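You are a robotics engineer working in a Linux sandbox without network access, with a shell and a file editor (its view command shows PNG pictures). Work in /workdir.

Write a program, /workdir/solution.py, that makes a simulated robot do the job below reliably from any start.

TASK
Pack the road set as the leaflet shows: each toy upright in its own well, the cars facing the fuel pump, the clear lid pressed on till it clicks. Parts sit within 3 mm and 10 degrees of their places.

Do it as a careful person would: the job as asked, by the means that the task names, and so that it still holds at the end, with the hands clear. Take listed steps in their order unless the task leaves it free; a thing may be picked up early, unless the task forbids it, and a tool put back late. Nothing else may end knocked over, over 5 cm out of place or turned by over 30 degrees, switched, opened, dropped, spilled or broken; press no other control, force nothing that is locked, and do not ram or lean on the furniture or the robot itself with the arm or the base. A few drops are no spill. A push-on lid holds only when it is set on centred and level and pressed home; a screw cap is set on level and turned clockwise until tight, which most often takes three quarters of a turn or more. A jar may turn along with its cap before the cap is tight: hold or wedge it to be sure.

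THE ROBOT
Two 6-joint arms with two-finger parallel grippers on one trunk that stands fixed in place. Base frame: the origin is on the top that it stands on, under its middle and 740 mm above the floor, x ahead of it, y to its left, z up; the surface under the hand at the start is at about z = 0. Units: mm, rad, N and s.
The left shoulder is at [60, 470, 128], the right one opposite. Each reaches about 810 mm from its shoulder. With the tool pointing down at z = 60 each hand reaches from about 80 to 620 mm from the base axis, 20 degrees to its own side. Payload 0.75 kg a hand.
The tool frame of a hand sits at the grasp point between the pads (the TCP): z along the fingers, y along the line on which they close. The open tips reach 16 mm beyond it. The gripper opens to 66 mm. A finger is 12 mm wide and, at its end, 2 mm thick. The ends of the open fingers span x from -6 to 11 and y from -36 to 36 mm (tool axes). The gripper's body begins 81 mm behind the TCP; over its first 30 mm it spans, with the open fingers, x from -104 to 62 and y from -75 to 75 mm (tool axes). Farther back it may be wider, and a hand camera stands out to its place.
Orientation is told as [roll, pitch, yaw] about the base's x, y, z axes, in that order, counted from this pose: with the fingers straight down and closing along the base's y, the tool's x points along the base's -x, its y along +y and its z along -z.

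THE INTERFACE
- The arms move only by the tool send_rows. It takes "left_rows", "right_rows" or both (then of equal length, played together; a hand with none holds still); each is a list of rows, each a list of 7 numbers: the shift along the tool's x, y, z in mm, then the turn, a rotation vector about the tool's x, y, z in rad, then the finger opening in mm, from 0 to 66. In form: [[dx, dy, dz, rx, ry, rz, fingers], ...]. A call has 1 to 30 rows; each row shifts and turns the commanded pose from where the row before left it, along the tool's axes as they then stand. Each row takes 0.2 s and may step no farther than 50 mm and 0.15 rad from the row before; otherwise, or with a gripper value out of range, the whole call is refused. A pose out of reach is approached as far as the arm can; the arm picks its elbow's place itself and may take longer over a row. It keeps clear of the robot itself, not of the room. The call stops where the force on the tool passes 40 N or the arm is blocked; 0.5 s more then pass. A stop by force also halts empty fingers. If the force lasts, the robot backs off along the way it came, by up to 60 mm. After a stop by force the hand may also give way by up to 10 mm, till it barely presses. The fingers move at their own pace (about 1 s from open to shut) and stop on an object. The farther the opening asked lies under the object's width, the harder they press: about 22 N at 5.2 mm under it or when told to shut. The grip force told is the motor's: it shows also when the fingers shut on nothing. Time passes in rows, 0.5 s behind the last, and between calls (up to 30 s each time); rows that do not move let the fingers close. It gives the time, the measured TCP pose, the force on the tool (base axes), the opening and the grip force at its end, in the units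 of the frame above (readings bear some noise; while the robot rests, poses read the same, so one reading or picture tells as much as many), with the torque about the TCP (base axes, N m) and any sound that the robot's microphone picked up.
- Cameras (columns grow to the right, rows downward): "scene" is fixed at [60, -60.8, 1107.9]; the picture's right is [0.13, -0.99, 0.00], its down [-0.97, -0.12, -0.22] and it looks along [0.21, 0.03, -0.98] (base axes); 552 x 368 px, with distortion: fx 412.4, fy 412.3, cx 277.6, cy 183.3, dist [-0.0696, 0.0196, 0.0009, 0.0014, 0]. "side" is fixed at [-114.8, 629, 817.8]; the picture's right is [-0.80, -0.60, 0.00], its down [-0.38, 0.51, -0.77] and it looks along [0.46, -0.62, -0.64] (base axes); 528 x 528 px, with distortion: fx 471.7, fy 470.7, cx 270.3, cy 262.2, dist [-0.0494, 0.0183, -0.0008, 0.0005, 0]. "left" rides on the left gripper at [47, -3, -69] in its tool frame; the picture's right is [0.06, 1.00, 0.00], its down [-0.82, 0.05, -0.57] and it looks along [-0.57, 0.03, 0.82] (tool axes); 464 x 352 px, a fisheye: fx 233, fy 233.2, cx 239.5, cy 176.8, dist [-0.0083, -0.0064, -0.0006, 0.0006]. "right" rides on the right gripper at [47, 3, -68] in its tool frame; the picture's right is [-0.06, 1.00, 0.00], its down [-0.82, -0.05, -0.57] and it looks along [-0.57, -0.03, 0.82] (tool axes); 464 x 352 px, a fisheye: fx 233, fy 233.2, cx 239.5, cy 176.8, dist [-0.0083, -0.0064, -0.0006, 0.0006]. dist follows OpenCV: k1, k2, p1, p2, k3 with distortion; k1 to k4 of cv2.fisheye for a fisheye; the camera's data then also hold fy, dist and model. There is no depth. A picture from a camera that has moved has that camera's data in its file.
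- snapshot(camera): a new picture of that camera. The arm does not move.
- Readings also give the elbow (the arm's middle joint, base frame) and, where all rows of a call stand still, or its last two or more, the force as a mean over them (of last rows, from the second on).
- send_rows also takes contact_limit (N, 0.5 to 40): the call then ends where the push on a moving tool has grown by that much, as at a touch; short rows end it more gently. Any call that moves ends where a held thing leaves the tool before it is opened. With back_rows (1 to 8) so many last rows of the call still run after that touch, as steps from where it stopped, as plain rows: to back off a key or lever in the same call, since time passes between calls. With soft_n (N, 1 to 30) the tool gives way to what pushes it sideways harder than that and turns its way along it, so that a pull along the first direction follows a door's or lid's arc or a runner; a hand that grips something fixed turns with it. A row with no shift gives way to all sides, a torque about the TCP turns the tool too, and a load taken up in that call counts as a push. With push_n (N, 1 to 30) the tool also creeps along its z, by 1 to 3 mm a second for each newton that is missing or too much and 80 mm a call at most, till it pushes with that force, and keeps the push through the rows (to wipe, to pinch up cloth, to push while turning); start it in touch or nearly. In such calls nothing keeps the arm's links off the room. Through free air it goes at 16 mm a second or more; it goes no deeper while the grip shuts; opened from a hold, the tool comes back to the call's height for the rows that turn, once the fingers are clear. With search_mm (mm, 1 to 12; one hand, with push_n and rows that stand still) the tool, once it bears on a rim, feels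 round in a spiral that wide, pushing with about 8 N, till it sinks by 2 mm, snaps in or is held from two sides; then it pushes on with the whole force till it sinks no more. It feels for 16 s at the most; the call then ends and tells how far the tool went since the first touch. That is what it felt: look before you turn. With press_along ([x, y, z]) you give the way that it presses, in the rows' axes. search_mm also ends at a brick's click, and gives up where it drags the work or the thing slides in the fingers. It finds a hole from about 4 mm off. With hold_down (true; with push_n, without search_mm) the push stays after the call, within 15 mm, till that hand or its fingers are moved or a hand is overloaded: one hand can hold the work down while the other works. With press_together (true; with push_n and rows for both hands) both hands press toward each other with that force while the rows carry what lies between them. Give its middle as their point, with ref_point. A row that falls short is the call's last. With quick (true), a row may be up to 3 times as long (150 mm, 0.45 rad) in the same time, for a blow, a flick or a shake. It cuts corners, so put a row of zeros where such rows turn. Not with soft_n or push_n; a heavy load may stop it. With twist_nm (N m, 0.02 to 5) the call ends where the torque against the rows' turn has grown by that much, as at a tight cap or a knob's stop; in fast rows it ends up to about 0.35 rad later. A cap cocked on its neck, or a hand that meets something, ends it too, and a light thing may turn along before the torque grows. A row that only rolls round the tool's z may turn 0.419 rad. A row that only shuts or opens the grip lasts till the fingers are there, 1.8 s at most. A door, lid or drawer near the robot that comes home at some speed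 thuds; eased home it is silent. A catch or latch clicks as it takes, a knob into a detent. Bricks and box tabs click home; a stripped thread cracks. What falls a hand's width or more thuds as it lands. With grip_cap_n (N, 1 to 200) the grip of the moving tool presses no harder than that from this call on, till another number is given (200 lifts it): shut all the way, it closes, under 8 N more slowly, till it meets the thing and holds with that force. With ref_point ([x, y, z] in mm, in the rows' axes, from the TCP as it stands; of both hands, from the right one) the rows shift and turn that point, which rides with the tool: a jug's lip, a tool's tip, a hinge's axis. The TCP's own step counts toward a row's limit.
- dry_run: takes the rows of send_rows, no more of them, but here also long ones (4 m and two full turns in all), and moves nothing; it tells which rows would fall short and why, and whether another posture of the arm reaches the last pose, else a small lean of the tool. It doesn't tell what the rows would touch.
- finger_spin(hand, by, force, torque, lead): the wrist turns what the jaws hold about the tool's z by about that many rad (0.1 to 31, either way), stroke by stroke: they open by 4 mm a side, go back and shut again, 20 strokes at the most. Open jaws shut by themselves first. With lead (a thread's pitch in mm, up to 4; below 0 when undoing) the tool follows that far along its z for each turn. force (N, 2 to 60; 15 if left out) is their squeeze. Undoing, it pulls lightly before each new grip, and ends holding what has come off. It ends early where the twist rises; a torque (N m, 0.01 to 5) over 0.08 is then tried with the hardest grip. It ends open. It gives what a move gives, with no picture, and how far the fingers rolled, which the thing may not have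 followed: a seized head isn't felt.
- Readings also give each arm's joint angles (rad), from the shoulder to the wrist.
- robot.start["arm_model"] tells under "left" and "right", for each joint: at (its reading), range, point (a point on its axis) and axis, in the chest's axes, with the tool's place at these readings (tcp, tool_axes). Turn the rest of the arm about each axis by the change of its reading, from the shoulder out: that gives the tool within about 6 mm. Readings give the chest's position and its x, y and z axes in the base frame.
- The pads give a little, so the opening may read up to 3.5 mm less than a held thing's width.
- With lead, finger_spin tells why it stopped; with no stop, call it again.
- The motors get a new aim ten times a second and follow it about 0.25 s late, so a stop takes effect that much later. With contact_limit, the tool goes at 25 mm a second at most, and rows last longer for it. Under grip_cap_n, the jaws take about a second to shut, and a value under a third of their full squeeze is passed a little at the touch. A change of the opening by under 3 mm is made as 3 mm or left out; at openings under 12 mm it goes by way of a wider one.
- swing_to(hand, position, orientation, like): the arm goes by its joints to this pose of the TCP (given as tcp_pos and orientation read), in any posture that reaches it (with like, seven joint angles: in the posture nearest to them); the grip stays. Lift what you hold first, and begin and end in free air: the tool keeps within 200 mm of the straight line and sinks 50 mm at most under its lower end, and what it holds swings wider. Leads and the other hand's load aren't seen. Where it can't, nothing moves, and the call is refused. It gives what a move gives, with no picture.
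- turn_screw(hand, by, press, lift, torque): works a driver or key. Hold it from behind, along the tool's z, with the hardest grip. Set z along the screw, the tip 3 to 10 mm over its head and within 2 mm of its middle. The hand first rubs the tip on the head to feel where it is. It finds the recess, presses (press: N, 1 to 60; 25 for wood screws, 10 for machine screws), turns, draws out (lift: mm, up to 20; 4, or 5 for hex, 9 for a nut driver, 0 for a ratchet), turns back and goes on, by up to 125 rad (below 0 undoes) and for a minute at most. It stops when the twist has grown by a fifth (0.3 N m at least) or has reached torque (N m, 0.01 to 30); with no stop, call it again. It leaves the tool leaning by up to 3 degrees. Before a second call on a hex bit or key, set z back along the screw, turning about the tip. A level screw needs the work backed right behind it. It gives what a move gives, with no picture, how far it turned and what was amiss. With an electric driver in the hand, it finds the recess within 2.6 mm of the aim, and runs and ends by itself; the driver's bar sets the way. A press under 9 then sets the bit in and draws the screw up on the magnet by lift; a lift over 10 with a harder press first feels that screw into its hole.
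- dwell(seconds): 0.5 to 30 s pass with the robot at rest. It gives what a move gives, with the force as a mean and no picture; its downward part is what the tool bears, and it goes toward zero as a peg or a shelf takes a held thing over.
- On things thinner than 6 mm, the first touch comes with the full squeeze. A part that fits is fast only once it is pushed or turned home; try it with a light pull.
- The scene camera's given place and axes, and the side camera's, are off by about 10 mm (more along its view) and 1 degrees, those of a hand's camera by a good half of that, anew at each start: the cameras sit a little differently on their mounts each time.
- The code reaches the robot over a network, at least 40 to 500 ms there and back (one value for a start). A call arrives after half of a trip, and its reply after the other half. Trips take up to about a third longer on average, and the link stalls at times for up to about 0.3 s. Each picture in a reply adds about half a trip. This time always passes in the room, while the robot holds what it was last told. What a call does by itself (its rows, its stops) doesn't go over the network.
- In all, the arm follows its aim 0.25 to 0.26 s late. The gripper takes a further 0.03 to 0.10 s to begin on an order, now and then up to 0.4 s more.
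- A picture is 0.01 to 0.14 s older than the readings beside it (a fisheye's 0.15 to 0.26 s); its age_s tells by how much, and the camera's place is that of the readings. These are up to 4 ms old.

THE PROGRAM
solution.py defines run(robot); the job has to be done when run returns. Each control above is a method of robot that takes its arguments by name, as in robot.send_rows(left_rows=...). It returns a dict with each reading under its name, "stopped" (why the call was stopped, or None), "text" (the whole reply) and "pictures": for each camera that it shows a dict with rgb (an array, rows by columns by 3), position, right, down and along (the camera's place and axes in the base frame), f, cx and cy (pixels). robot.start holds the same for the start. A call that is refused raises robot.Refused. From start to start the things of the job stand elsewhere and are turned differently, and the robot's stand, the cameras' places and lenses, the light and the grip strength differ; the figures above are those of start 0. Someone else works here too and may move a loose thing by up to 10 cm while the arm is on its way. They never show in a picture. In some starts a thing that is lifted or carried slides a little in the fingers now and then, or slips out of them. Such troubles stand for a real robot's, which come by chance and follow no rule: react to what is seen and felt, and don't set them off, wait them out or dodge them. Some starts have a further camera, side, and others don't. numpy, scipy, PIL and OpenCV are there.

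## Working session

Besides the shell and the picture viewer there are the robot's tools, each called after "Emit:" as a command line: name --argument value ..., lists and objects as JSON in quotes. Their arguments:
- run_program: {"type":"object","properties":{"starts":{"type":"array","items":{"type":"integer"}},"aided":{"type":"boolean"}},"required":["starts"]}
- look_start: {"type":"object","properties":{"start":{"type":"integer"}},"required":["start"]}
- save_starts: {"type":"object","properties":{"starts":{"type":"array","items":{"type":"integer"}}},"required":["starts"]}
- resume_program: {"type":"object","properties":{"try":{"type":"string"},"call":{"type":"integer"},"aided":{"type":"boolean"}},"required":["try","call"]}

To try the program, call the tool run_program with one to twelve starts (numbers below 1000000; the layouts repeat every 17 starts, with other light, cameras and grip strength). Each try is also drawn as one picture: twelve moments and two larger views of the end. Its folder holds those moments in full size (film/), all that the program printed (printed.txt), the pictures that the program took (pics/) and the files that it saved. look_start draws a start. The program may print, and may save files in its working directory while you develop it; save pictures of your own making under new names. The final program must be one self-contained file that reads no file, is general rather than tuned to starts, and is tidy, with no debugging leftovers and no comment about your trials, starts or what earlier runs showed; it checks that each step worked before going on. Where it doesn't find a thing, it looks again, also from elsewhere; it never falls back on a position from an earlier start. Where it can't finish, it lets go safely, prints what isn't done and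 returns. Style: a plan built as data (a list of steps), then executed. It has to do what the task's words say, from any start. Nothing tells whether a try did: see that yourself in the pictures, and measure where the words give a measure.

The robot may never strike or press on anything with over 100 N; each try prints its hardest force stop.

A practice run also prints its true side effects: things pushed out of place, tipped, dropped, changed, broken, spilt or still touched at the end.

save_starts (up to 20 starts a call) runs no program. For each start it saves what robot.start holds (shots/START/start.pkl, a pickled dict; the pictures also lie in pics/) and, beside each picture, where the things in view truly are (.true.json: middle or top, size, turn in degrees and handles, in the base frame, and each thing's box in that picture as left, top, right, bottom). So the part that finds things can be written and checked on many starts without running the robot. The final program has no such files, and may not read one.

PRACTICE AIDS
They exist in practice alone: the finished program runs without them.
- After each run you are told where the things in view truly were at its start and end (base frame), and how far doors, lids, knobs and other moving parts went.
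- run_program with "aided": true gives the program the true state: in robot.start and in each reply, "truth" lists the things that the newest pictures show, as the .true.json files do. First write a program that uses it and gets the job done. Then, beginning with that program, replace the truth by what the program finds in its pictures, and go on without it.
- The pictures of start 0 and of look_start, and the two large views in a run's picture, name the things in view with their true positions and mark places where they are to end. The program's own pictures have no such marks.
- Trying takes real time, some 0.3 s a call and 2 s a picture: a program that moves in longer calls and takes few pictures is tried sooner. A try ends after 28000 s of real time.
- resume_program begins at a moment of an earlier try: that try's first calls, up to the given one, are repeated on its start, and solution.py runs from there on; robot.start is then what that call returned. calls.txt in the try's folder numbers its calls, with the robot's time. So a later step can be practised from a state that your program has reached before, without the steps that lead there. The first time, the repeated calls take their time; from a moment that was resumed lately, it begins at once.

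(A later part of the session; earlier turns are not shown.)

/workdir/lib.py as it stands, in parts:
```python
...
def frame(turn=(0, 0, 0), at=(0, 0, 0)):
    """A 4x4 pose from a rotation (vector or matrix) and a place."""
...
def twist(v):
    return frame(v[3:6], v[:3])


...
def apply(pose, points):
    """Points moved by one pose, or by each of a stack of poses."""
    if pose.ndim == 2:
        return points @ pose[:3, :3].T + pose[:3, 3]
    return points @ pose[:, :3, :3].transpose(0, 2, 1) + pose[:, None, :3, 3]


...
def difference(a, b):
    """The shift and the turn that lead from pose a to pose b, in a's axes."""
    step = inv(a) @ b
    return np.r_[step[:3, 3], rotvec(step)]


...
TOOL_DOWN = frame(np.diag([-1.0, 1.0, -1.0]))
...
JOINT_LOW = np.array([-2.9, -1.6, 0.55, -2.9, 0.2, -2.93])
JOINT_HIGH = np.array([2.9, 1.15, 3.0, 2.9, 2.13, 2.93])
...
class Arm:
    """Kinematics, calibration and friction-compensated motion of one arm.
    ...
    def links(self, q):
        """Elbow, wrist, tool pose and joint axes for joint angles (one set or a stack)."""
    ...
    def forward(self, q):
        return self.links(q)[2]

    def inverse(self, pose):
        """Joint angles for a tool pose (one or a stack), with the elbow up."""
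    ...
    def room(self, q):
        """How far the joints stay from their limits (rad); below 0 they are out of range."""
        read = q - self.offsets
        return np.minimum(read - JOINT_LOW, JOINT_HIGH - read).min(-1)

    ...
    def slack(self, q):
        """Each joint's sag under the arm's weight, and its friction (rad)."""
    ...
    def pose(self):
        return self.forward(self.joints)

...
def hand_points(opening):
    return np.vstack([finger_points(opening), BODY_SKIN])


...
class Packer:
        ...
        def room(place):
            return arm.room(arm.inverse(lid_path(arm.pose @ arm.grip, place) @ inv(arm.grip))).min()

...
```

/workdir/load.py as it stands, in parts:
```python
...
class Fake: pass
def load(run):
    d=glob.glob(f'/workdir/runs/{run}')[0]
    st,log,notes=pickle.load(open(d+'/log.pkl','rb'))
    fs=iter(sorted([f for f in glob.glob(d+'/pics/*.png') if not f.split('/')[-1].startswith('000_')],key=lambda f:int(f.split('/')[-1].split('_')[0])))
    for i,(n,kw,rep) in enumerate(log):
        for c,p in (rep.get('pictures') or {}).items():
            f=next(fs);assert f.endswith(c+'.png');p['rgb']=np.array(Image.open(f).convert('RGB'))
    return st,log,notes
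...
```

```bash
cd /workdir && cat > ds.py <<'EOF'
from load import *
import sys
np.set_printoptions(suppress=True,precision=1,linewidth=200)
# where the measured pose leaves the summed command (after the sag model)
for run in sorted(glob.glob('runs/'+sys.argv[1])):
    st,log,notes=pickle.load(open(run+'/log.pkl','rb'));r=Fake();r.start=st;arms={h:Arm(r,h) for h in('right','left')};cmd={};last={};print(run);hist={h:[] for h in arms}
    for i,(n,kw,rep) in enumerate(log):
        if n=='swing_to': h=kw['hand'];cmd[h]=frame(Rotation.from_euler('xyz',kw['orientation']).as_matrix(),kw['position'])@TOOL_DOWN
        elif n=='send_rows':
            h='left' if 'left_rows' in kw else 'right'
            path=[]
            for row in kw[h+'_rows']: cmd[h]=cmd[h]@twist(np.array(row[:6]));path.append(cmd[h])
            a=arms[h];a.reply=rep
            if rep['stopped'] or 'push_n' in kw: cmd[h]=a.pose;continue
            q=a.inverse(cmd[h]);want=a.forward(q+a.slack(q)[0]);off=difference(want,a.pose)[:3]
            Q=a.inverse(np.array(path));P=apply(np.array(path),hand_points(kw[h+'_rows'][-1][6]))
            mast=np.hypot(P[...,0],P[...,1]);j=np.unravel_index(mast.argmin(),mast.shape);w=a.links(Q)[1]
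            extra=[l for l in rep['text'].split('\n') if not l.startswith(('left','right','time','chest'))]
            hist[h].append((i,off,a.pose[:3,3],a.room(Q).min(),mast.min(),P[j][2],np.hypot(w[:,0],w[:,1]).min(),np.linalg.norm(w-a.shoulder,axis=1).max(),extra,np.argmin(np.minimum(Q-JOINT_LOW,JOINT_HIGH-Q).min(0))))
    for h,H in hist.items():
        E=np.array([x[1] for x in H]);print(' ',h,'median over thirds',[np.median(e,0) for e in np.array_split(E,4)])
        for k,x in enumerate(H):
            if x[8] or x[3]<0 or x[4]<60 or x[7]>592: print('   ',x[0],'off',x[1],'at',x[2],f'room {x[3]:.2f} j{x[9]} mast {x[4]:.0f} z{x[5]:.0f} wrist {x[6]:.0f} far {x[7]:.0f}',x[8] or '')
EOF
OMP_NUM_THREADS=1 python ds.py '015_start1[135]' | cut -c1-220
```

```text
runs/015_start11
  right median over thirds [array([-0.8, -0.3, -3.8]), array([ 0.7, -0.3, -4.3]), array([ 0.8,  0.7, -0.3]), array([ 2.9, -3. , -2.2])]
    340 off [ 9.7  7.3 -0.7] at [ 185.  -229.8  188.4] room -0.16 j5 mast 204 z297 wrist 283 far 451 
    342 off [-5.  -3.   0.6] at [ 264.8 -293.1  151.3] room -0.05 j5 mast 214 z261 wrist 291 far 416 
    343 off [3.  0.7 1.7] at [ 315.1 -381.4  121.4] room -0.03 j5 mast 322 z241 wrist 407 far 362 
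    344 off [2.9 0.9 1.9] at [ 315.1 -381.6  121.2] room -0.03 j5 mast 412 z234 wrist 490 far 305 
    409 off [12.1  7.9  1.8] at [ 186.1 -228.9  185.2] room -0.16 j5 mast 204 z297 wrist 283 far 451 
    411 off [-5.9 -1.9  1.5] at [ 264.6 -291.7  150.4] room -0.05 j5 mast 214 z261 wrist 291 far 416 
    412 off [3.1 0.7 0.1] at [ 314.9 -381.5  123. ] room -0.03 j5 mast 322 z241 wrist 407 far 362 
    413 off [3.  1.3 0.1] at [ 315.1 -382.1  123. ] room -0.03 j5 mast 412 z234 wrist 490 far 305 
    428 off [18.1  7.8  3.5] at [  43.1 -121.4   86.2] room 0.61 j5 mast 53 z210 wrist 128 far 387 
    430 off [20.1  3.6  2.7] at [  41.6 -117.    78.6] room 0.64 j5 mast 49 z202 wrist 127 far 384 
    431 off [21.2  1.2  0.5] at [  41.2 -115.    41. ] room 0.66 j5 mast 49 z162 wrist 127 far 380 
    432 off [21.2  1.3  0.9] at [  41.2 -115.1   40.6] room 0.66 j5 mast 49 z162 wrist 127 far 368 
    433 off [18.   6.1 12.5] at [  41.2 -115.5   88. ] room 0.66 j5 mast 46 z150 wrist 128 far 390 
    434 off [17.5  5.2 12.2] at [  40.1 -115.4  109.9] room 0.66 j5 mast 48 z197 wrist 129 far 399 
    435 off [ 3.4 -8.4 -8.3] at [ 325.6 -121.4  119.5] room 0.73 j5 mast 42 z203 wrist 125 far 481 
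    481 off [-18.6   3.5   9. ] at [125.1 -72.4 132.1] room 0.82 j4 mast 51 z226 wrist 139 far 449 
  left median over thirds [array([-0.5,  0.2, -0.2]), array([ 0.2, -0.6, -0.9]), array([ 0.5, -2.4, -1.4]), array([-3.2, -4.4, -2.2])]
runs/015_start13
  right median over thirds [array([-1.5, -0.1, -2. ]), array([-0.2, -0.2, -5.3]), array([-1.1,  0.9, -5.1]), array([-0.2, -0.4, -2.2])]
    171 off [-0.8  0.8 -5. ] at [110.4  83.2 125.7] room 0.36 j2 mast 54 z245 wrist 126 far 567 
    172 off [ -5.   -0.6 -10.4] at [111.4  82.7  68.7] room 0.41 j2 mast 53 z182 wrist 126 far 562 
    174 off [-5.6  2.  -9.6] at [113.3  82.   47.5] room 0.46 j1 mast 54 z178 wrist 127 far 546 
    175 off [-5.2  1.9 -8.7] at [113.3  81.7  46.5] room 0.46 j1 mast 56 z162 wrist 130 far 542 
    176 off [ 2.7  1.8 10.6] at [113.7  81.3  98. ] room 0.46 j2 mast 55 z232 wrist 128 far 557 
    333 off [ 2.5 -2.7 -5.5] at [119.4  50.9  92.5] room 0.40 j4 mast 55 z184 wrist 142 far 539 
    335 off [ 0.7 -4.9  3.4] at [119.4  49.3  85.7] room 0.60 j1 mast 55 z189 wrist 140 far 534 
    336 off [ -1.6  -5.6 -12. ] at [119.5  47.4  25.4] room 0.51 j1 mast 56 z138 wrist 143 far 528 
    337 off [ -1.7  -5.5 -11.5] at [119.3  47.4  24.9] room 0.51 j1 mast 56 z110 wrist 143 far 516 
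    338 off [ 3.2 -0.2  7.6] at [119.5  47.3  93.7] room 0.55 j1 mast 57 z196 wrist 141 far 536 
    339 off [ 3.1 -0.8  8.5] at [119.6  47.8 104.7] room 0.59 j2 mast 56 z208 wrist 141 far 540 
  left median over thirds [array([ 0.1, -0.8, -1.3]), array([-1.1,  1. , -3.4]), array([-0.5,  0.5, -4.9]), array([-0. , -0.3, -1.9])]
    72 off [ 2.7 -3.6 -5.7] at [464.9 -56.9 106.8] room 0.05 j2 mast 312 z206 wrist 380 far 594 
    147 off [ 1.8  2.2 -1.9] at [108.6  76.6  96.2] room 0.42 j4 mast 56 z185 wrist 136 far 434 
    149 off [-2.1  1.3  3.1] at [107.   80.3  88.1] room 0.95 j4 mast 57 z181 wrist 137 far 427 
    150 off [-2.6  0.8 -5.5] at [107.   81.2  50.9] room 0.83 j4 mast 57 z162 wrist 135 far 420 
    151 off [-2.7  1.1 -4.5] at [107.3  81.2  49.9] room 0.83 j4 mast 57 z134 wrist 135 far 411 
    152 off [3.1 3.3 7.6] at [106.4  81.9  95.6] room 0.88 j4 mast 55 z163 wrist 136 far 430 
    153 off [2.4 2.7 7.8] at [105.9  81.3 126.8] room 0.86 j4 mast 56 z204 wrist 137 far 443 
    178 off [ 4.4  0.1 -1.6] at [106.6  77.9  95.9] room 0.42 j4 mast 53 z184 wrist 134 far 434 
    180 off [0.1 1.7 2.5] at [106.6  79.7  88.7] room 0.94 j4 mast 57 z181 wrist 136 far 427 
    181 off [-1.7  1.4 -5.5] at [106.5  79.6  50.9] room 0.83 j4 mast 57 z134 wrist 135 far 420 
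    182 off [-1.6  1.2 -4.8] at [106.3  79.7  50.2] room 0.83 j4 mast 57 z134 wrist 135 far 411 
    183 off [3.5 1.2 7.8] at [106.3  79.2  95.4] room 0.88 j4 mast 55 z163 wrist 136 far 430 
    184 off [3.  0.4 7.7] at [105.2  79.1 127.3] room 0.86 j4 mast 57 z204 wrist 136 far 444 
    200 off [ 1.7  3.1 -6.3] at [ 304.  -107.6  114.8] room 0.07 j2 mast 246 z232 wrist 324 far 592 
    313 off [ 2.3 -2.9 -2.5] at [131.3  -2.3  92.8] room 0.41 j4 mast 47 z206 wrist 136 far 510 
    315 off [-1.1  0.1 -6.2] at [134.7   0.3  84.1] room 0.69 j1 mast 46 z198 wrist 140 far 506 
    316 off [-1.7  1.8 -7.5] at [135.2  -0.4  31.5] room 0.62 j1 mast 47 z185 wrist 142 far 501 
    317 off [-1.6  1.7 -6.9] at [135.2  -0.2  31. ] room 0.62 j1 mast 47 z140 wrist 142 far 489 
    318 off [ 0.4 -2.5  8.9] at [134.9  -1.1  94.3] room 0.66 j1 mast 47 z220 wrist 142 far 509 
    320 off [ -1.4   2.4 -12.3] at [136.5  -2.6  98.1] room 0.69 j1 mast 47 z202 wrist 143 far 507 
    321 off [ -1.4   2.4 -12.4] at [136.5  -2.6  98.2] room 0.69 j1 mast 47 z202 wrist 143 far 507 
    322 off [-2.2 -0.9 -2.3] at [136.6  -3.8 154.4] room 0.67 j4 mast 47 z269 wrist 144 far 526 
    324 off [-2.2 -0.4 -4.9] at [123.8 -45.8 136.2] room 0.42 j2 mast 51 z226 wrist 134 far 561 
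    325 off [-1.9 -2.  -4.9] at [122.4 -50.7 133.1] room 0.20 j5 mast 52 z225 wrist 134 far 565 
    327 off [-3.1 -0.8  4.5] at [174.8  -4.3 134.4] room 0.33 j5 mast 58 z233 wrist 137 far 562 
    330 off [ 1.3  1.6 -3. ] at [100.8  33.1 133.9] room 0.40 j4 mast 47 z197 wrist 152 far 533 
runs/015_start15
  right median over thirds [array([-1.5, -0.1, -2.1]), array([ 0.8, -0.1, -4.5]), array([ 0.3,  0.2, -3.4]), array([ 0.3,  0.3, -2.9])]
    233 off [0.8 2.5 2.6] at [ 392.1 -327.7  188. ] room 0.01 j2 mast 307 z324 wrist 382 far 596 
    241 off [ 1.9 -4.  -6.3] at [373.9  81.5 107.3] room 0.06 j2 mast 285 z201 wrist 339 far 593 
    337 off [ 0.   3.  -4.5] at [328.3 -60.7 125.4] room 0.58 j2 mast 55 z275 wrist 114 far 518 
  left median over thirds [array([-0.6, -1.5, -0.5]), array([ 1. ,  0.8, -4.4]), array([-1.1, -2.4, -3.5]), array([-1.1, -1.6, -5.9])]
    3 off [-0.6 -2.2  4.3] at [274.4  22.  233.9] room -0.11 j2 mast 209 z339 wrist 274 far 601 
    268 off [ 4.1  1.9 -2.6] at [119.2  36.2  93. ] room 0.42 j4 mast 44 z182 wrist 125 far 473 
    270 off [-1.6  2.6 -7.7] at [120.2  35.9  85.5] room 0.81 j1 mast 43 z173 wrist 125 far 468 
    271 off [-3.5  3.2 -8. ] at [120.9  35.2  32.6] room 0.74 j1 mast 43 z160 wrist 125 far 464 
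    272 off [-3.6  3.6 -7.2] at [121.3  35.1  31.8] room 0.74 j1 mast 44 z115 wrist 125 far 451 
    273 off [3.1 2.3 6.3] at [120.3  36.1  94.7] room 0.78 j1 mast 43 z192 wrist 126 far 472 
    274 off [3.9 2.  6.2] at [119.9  37.1 111.2] room 0.84 j4 mast 43 z209 wrist 126 far 478 
```

```bash
cd /workdir && wc -l src/*.py && cat build.sh
```

```text
   110 src/10_geometry.py
   209 src/20_pictures.py
    47 src/22_colours.py
   176 src/25_shapes.py
   153 src/30_base.py
    97 src/35_toys.py
   183 src/40_arm.py
    50 src/45_calibration.py
   151 src/50_world.py
   193 src/55_search.py
   222 src/60_planner.py
   464 src/70_packer.py
    47 src/90_main.py
  2102 total
#!/bin/bash
# usage: build.sh out.py [extra files]; concatenates src/*.py
out=$1; shift; cat /workdir/src/[0-9]*.py "$@" > $out
```

```bash
cd /workdir && cat src/10_geometry.py src/40_arm.py src/45_calibration.py
```

```text
import itertools
from dataclasses import dataclass, field
from functools import cache, cached_property

import cv2
import numpy as np
from scipy.cluster.vq import kmeans2
from scipy.optimize import least_squares
from scipy.spatial import ConvexHull
from scipy.spatial.distance import cdist
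from scipy.spatial.transform import Rotation

# ---------------------------------------------------------------- geometry (mm, rad)

X, Y, Z = np.eye(3)
DEG = np.pi / 180


def unit(v):
    return v / (np.linalg.norm(v, axis=-1, keepdims=True) + 1e-12)


def wrap(angle):
    return (angle + np.pi) % (2 * np.pi) - np.pi


def frame(turn=(0, 0, 0), at=(0, 0, 0)):
    """A 4x4 pose from a rotation (vector or matrix) and a place."""
    turn = np.asarray(turn, float)
    pose = np.eye(4)
    pose[:3, :3] = turn if turn.ndim == 2 else cv2.Rodrigues(turn)[0]
    pose[:3, 3] = at
    return pose


def shift(*at):
    return frame(at=np.ravel(at))


def twist(v):
    return frame(v[3:6], v[:3])


def inv(pose):
    return frame(pose[:3, :3].T, -pose[:3, :3].T @ pose[:3, 3])


def apply(pose, points):
    """Points moved by one pose, or by each of a stack of poses."""
    if pose.ndim == 2:
        return points @ pose[:3, :3].T + pose[:3, 3]
    return points @ pose[:, :3, :3].transpose(0, 2, 1) + pose[:, None, :3, 3]


def rotvec(pose):
    return Rotation.from_matrix(pose[..., :3, :3]).as_rotvec()


def difference(a, b):
    """The shift and the turn that lead from pose a to pose b, in a's axes."""
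    step = inv(a) @ b
    return np.r_[step[:3, 3], rotvec(step)]


def turned(pose, turn, about):
    """The pose turned by a rotation vector about a point, both in the pose's parent frame."""
    return shift(about) @ frame(turn) @ shift(-np.asarray(about, float)) @ pose


def between(a, b, part):
    return a @ twist(difference(a, b) * part)


def heading(pose):
    return np.arctan2(pose[1, 0], pose[0, 0])


def axis_turns(axis, angles):
    """Rotation matrices about one coordinate axis, for an array of angles."""
    i, j = (axis + 1) % 3, (axis + 2) % 3
    out = np.zeros(np.shape(angles) + (3, 3))
    out[..., axis, axis] = 1
    out[..., i, i] = out[..., j, j] = np.cos(angles)
    out[..., j, i] = np.sin(angles)
    out[..., i, j] = -out[..., j, i]
    return out


def frames(turns, places):
    out = np.zeros(turns.shape[:-2] + (4, 4))
    out[..., :3, :3], out[..., :3, 3], out[..., 3, 3] = turns, places, 1
    return out


TOOL_DOWN = frame(np.diag([-1.0, 1.0, -1.0]))


def tool_pose(at, yaw, reach_out=0.0, lean=0.0):
    """A tool pose whose camera looks toward yaw, its fingers raised that way by reach_out."""
    return frame(Z * yaw, at) @ frame(-Y * reach_out) @ frame(X * lean) @ TOOL_DOWN


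class Trouble(Exception):
    """A step did not work out."""


class Stopped(Trouble):
    """The robot broke off a move."""


# ---------------------------------------------------------------- the arms

OPEN = 66.0
WRIST_TO_TOOL = np.array([[0.0, 0, 1], [0, 1, 0], [-1, 0, 0]])
JOINT_LOW = np.array([-2.9, -1.6, 0.55, -2.9, 0.2, -2.93])
JOINT_HIGH = np.array([2.9, 1.15, 3.0, 2.9, 2.13, 2.93])
# A joint rests SAG per N m of weight beyond its aim, and trails it by its friction.
SAG = np.array([0, 2.5, 2.1, 5.0, 3.0, 0]) * 1e-3
FRICTION = np.array([5.3, 3.3, 2.7, 2.0, 2.0, 4.3]) * 1e-3
FRICTION_PER_LOAD = np.array([0, 1.25, 1.2, 3.0, 3.0, 0]) * 1e-3
LINK_MASSES = np.array([0.79, 0.32, 0.41, 0.12, 0.85])


class Arm:
    """Kinematics, calibration and friction-compensated motion of one arm.

    Joint angles and poses are the true ones: what is read, plus the calibrated offsets."""

    def __init__(self, robot, name):
        self.robot, self.name = robot, name
        start = robot.start
        model = start["arm_model"][name]
        points = np.array(model["point"])
        self.side = 1 if points[0, 1] > 0 else -1
        self.shoulder = points[1] + start["chest position"]
        self.upper, self.fore = np.linalg.norm(points[[3, 5]] - points[[1, 3]], axis=1)
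        self.hand = np.linalg.norm(model["tcp"] - points[5])
        self.crank = np.arctan2((points[3] - points[1]) @ unit((points[5] - points[1]) * [1, 1, 0]),
                                points[3, 2] - points[1, 2]) - model["at"][1]
        self.offsets = np.zeros(6)
        self.white = self.held = self.grip = None
        self.reply = start
        self.opening = OPEN
        self.anchored = self.clicked = False
        self.aim = self.goal = self.joints
        self.trail = np.zeros(6)
        first = start["pictures"].get(name) or robot.snapshot(camera=name)["pictures"][name]
        self.mount = self.read_mount = inv(self.pose) @ Picture(first).read

    # Kinematics.

    def links(self, q):
        """Elbow, wrist, tool pose and joint axes for joint angles (one set or a stack)."""
        q = np.asarray(q, float)
        waist = axis_turns(2, q[..., 0])
        elbow = self.shoulder + (waist @ axis_turns(1, q[..., 1] + self.crank))[..., 2] * self.upper
        fore = waist @ axis_turns(1, q[..., 1] + q[..., 2] - np.pi / 2)
        wrist = elbow + fore[..., 0] * self.fore
        bent = fore @ axis_turns(0, q[..., 3]) @ axis_turns(1, q[..., 4])
        tool = frames(bent @ axis_turns(0, q[..., 5]) @ WRIST_TO_TOOL, wrist + bent[..., 0] * self.hand)
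        return elbow, wrist, tool, [waist[..., 2], waist[..., 1], waist[..., 1], fore[..., 0], bent[..., 1], bent[..., 0]]

    def forward(self, q):
        return self.links(q)[2]

    def inverse(self, pose):
        """Joint angles for a tool pose (one or a stack), with the elbow up."""
        wrist = pose[..., :3, 3] - pose[..., :3, 2] * self.hand - self.shoulder
        out = np.hypot(wrist[..., 0], wrist[..., 1])
        far = np.hypot(out, wrist[..., 2])
        a, b = self.upper, self.fore
        waist = np.arctan2(wrist[..., 1], wrist[..., 0])
        at_shoulder = np.arccos(np.clip((a * a + far * far - b * b) / (2 * a * far), -1, 1))
        shoulder = np.arctan2(out, wrist[..., 2]) - at_shoulder - self.crank
        elbow = np.arccos(np.clip((far * far - a * a - b * b) / (2 * a * b), -1, 1)) + self.crank
        fore = axis_turns(2, waist) @ axis_turns(1, shoulder + elbow - np.pi / 2)
        rest = np.swapaxes(fore, -1, -2) @ pose[..., :3, :3] @ WRIST_TO_TOOL.T
        return np.stack([waist, shoulder, elbow, np.arctan2(rest[..., 1, 0], -rest[..., 2, 0]),
                         np.arccos(np.clip(rest[..., 0, 0], -1, 1)), np.arctan2(rest[..., 0, 1], rest[..., 0, 2])], -1)

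    def room(self, q):
        """How far the joints stay from their limits (rad); below 0 they are out of range."""
        read = q - self.offsets
        return np.minimum(read - JOINT_LOW, JOINT_HIGH - read).min(-1)

    def within_reach(self, pose, margin=0.05):
        """The pose, drawn toward the shoulder and lowered a little if the arm needs that."""
        inward = unit((self.shoulder - pose[:3, 3]) * [1, 1, 0]) - 0.3 * Z
        trials = np.array([shift(inward * way) @ pose for way in range(0, 130, 10)])
        return trials[np.minimum(self.room(self.inverse(trials)), margin).argmax()]

    def slack(self, q):
        """Each joint's sag under the arm's weight, and its friction (rad)."""
        elbow, wrist, tool, axes = self.links(q)
        pivots = [self.shoulder, self.shoulder, elbow, wrist, wrist, wrist]
        centres = np.array([self.shoulder + 0.7 * (elbow - self.shoulder), elbow + 0.35 * (wrist - elbow),
                            elbow + 0.84 * (wrist - elbow), wrist + 45 * tool[:3, 2], wrist + 95 * tool[:3, 2]])
        torque = np.zeros(6)
        for j in range(1, 6):
            lever = LINK_MASSES[j - 1:] @ (centres[j - 1:] - pivots[j])
            torque[j] = -9.81e-3 * (axes[j][0] * lever[1] - axes[j][1] * lever[0])
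        return SAG * torque, FRICTION + FRICTION_PER_LOAD * abs(torque)

    # Readings.

    @property
    def joints(self):
        turn = Rotation.from_euler("xyz", self.reply[f"{self.name}_orientation"]).as_matrix()
        return self.inverse(frame(turn, self.reply[f"{self.name}_tcp_pos"]) @ TOOL_DOWN) + self.offsets

    @property
    def pose(self):
        return self.forward(self.joints)

    @property
    def width(self):
        return self.reply[f"{self.name}_width"]

    def look(self):
        picture = Picture(self.robot.snapshot(camera=self.name)["pictures"][self.name])
        picture.arm, picture.opening, picture.white = self, self.width, self.white
        picture.joints, picture.pose = self.joints - self.offsets, self.pose @ self.mount
        return picture

    # Motion.

    def anchor(self):
        """Give the motors a known aim, right where the arm is."""
        self.goal, self.trail = self.joints, np.zeros(6)
        self.aim = self.goal - self.offsets - self.slack(self.goal)[0]
        pose = self.forward(self.aim)
        angles = Rotation.from_matrix((pose @ TOOL_DOWN)[:3, :3]).as_euler("xyz")
        self.reply = self.robot.swing_to(hand=self.name, position=pose[:3, 3].tolist(), orientation=angles.tolist(),
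                                         like=self.reply[f"{self.name}_joint angles"])
        self.anchored = True

    def row_to(self, q):
        """The row that takes the joints to q, aiming ahead by their friction."""
        sag, friction = self.slack(q)
        self.trail = np.clip(self.trail + (q - self.goal) / 0.0015, -1, 1)
        aim = q - self.offsets - sag + self.trail * friction
        row = difference(self.forward(self.aim), self.forward(aim)).tolist() + [float(self.opening)]
        self.goal, self.aim = q, aim
        return row

    def send(self, rows, **options):
        for first in range(0, len(rows), 30):
            self.reply = self.robot.send_rows(**{f"{self.name}_rows": rows[first:first + 30]}, **options)
            if self.held and self.held.name == "lid" and any(sound in str(self.reply.get("heard")) for sound in ("snap", "click")):
                self.clicked = True
            if self.reply["stopped"]:
                self.goal, self.aim, self.anchored = self.joints, self.joints - self.offsets, False
                raise Stopped(f"the {self.name} arm was stopped: {self.reply['stopped']}")

    def run(self, path, speed=34.0, rest=0):
        """Move through joint positions at speed mm a row, then stand for some rows."""
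        rows = []
        for q in path:
            start = self.goal
            poses = self.forward(np.linspace(start, q, 9))
            length = 8 * np.linalg.norm(np.diff(poses[:, :3, 3], axis=0), axis=1).max()
            turn = 8 * np.linalg.norm(rotvec(poses[:-1].transpose(0, 2, 1) @ poses[1:]), axis=1).max()
            count = int(np.ceil(max(length / speed, turn / min(0.115, speed / 120), 1e-6)))
            rows += [self.row_to(start + (q - start) * (i + 1) / count) for i in range(count)]
        self.send(rows + [[0.0] * 6 + [float(self.opening)]] * rest)

    def line(self, poses, step, start=None):
        """Joint positions along straight lines through the poses, from the start or else from the present goal."""
        path, start = [], self.forward(self.goal) if start is None else start
        for pose in poses:
            change = difference(start, pose)
            count = int(np.ceil(max(np.linalg.norm(change[:3]) / step, np.linalg.norm(change[3:]) / min(0.1, step / 80), 1e-6)))
            path += [self.inverse(between(start, pose, (i + 1) / count)) for i in range(count)]
            start = pose
        return path

    def rise(self, height, **options):
        """Go straight up, and then a little toward the shoulder where the reach ends."""
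        start = self.forward(self.goal)
        self.move(*(self.within_reach(shift(Z * height * part) @ start, 0) for part in (1 / 3, 2 / 3, 1)), **options)

    def move(self, *poses, speed=20.0, rest=0):
        """Move along straight lines through tool poses."""
        path = self.line(poses, speed * 0.98)
        if self.room(np.array(path)).min() < -0.05 or abs(np.diff([self.goal] + path, axis=0)).max() > 0.9:
            raise Trouble("a move is out of the arm's reach")
        self.run(path, speed, rest)

    def set_fingers(self, opening, **options):
        self.opening = float(np.clip(opening, 0, OPEN))
        self.send([[0.0] * 6 + [self.opening]] * 2, **options)


# ---------------------------------------------------------------- calibration on the base

OFFSET_SPREAD = np.array([0.03, 0.01, 0.015, 0.05, 0.05, 0.05])
MOUNT_SPREAD = np.array([6, 6, 6, 0.009, 0.009, 0.009])


def solve_calibration(sightings, fingers):
    """Fit joint offsets, camera mounts and the base's place to sightings of the base.

    A sighting is (picture, base in the camera's frame); fingers maps each arm to its tool's pose in
    the camera's frame. Gives {arm: (offsets, mount)}, the base's pose and each sighting's misfit (mm)."""
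    arms = list(fingers)
    tips = np.array([TIP_NEAR + Y * OPEN / 2, TIP_NEAR - Y * OPEN / 2])
    guess = level_base(sightings[0][0].pose @ sightings[0][1])

    def unpack(v):
        fits = {arm: (part[:6] * OFFSET_SPREAD, arm.read_mount @ twist(part[6:] * MOUNT_SPREAD))
                for arm, part in zip(arms, v[3:].reshape(-1, 12))}
        return fits, guess @ frame(Z * v[2] / 100, [v[0], v[1], 0])

    def misfits(fits, base):
        cameras = [p.arm.forward(p.joints + fits[p.arm][0]) @ fits[p.arm][1] for p, _ in sightings]
        return np.array([difference(base @ inv(seen), camera) for (_, seen), camera in zip(sightings, cameras)]) * [1, 1, 1, 300, 300, 400]

    def residuals(v):
        fits, base = unpack(v)
        rows = misfits(fits, base).ravel() / 0.5
        at_tips = [(apply(fits[arm][1] @ fingers[arm], tips) - tips).ravel() / 0.25 for arm in arms]
        return np.concatenate([rows / (1 + rows ** 2 / 16) ** 0.25, *at_tips, v[3:]])

    fits, base = unpack(least_squares(residuals, np.zeros(3 + 12 * len(arms)), method="lm").x)
    return fits, base, np.sqrt((misfits(fits, base) ** 2).mean(1))


# Where the right hand looks at the base from: offset from its middle, yaw, reach-out and lean (degrees).
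CALIBRATION_VIEWS = [((-54, -150, 170), -60, -20, 10), ((-84, 0, 200), 20, 35, -20), ((6, -140, 175), 110, 35, -20),
                     ((-94, -160, 170), 150, -20, -20), ((-34, -130, 175), 130, 30, 20), ((-14, -50, 170), -160, -15, 20)]


def calibration_pose(arm, base, view):
    (x, y, z), yaw, reach_out, lean = view
    flip = -arm.side
    at = [min(base[0, 3], 365) + x, np.clip(base[1, 3] * flip, -60, 30) * flip + y * flip, z]
    return arm.within_reach(tool_pose(at, yaw * flip * DEG, reach_out * DEG, lean * flip * DEG))


def parked(arm):
    return tool_pose([260, arm.side * 500, 270], 0)
```

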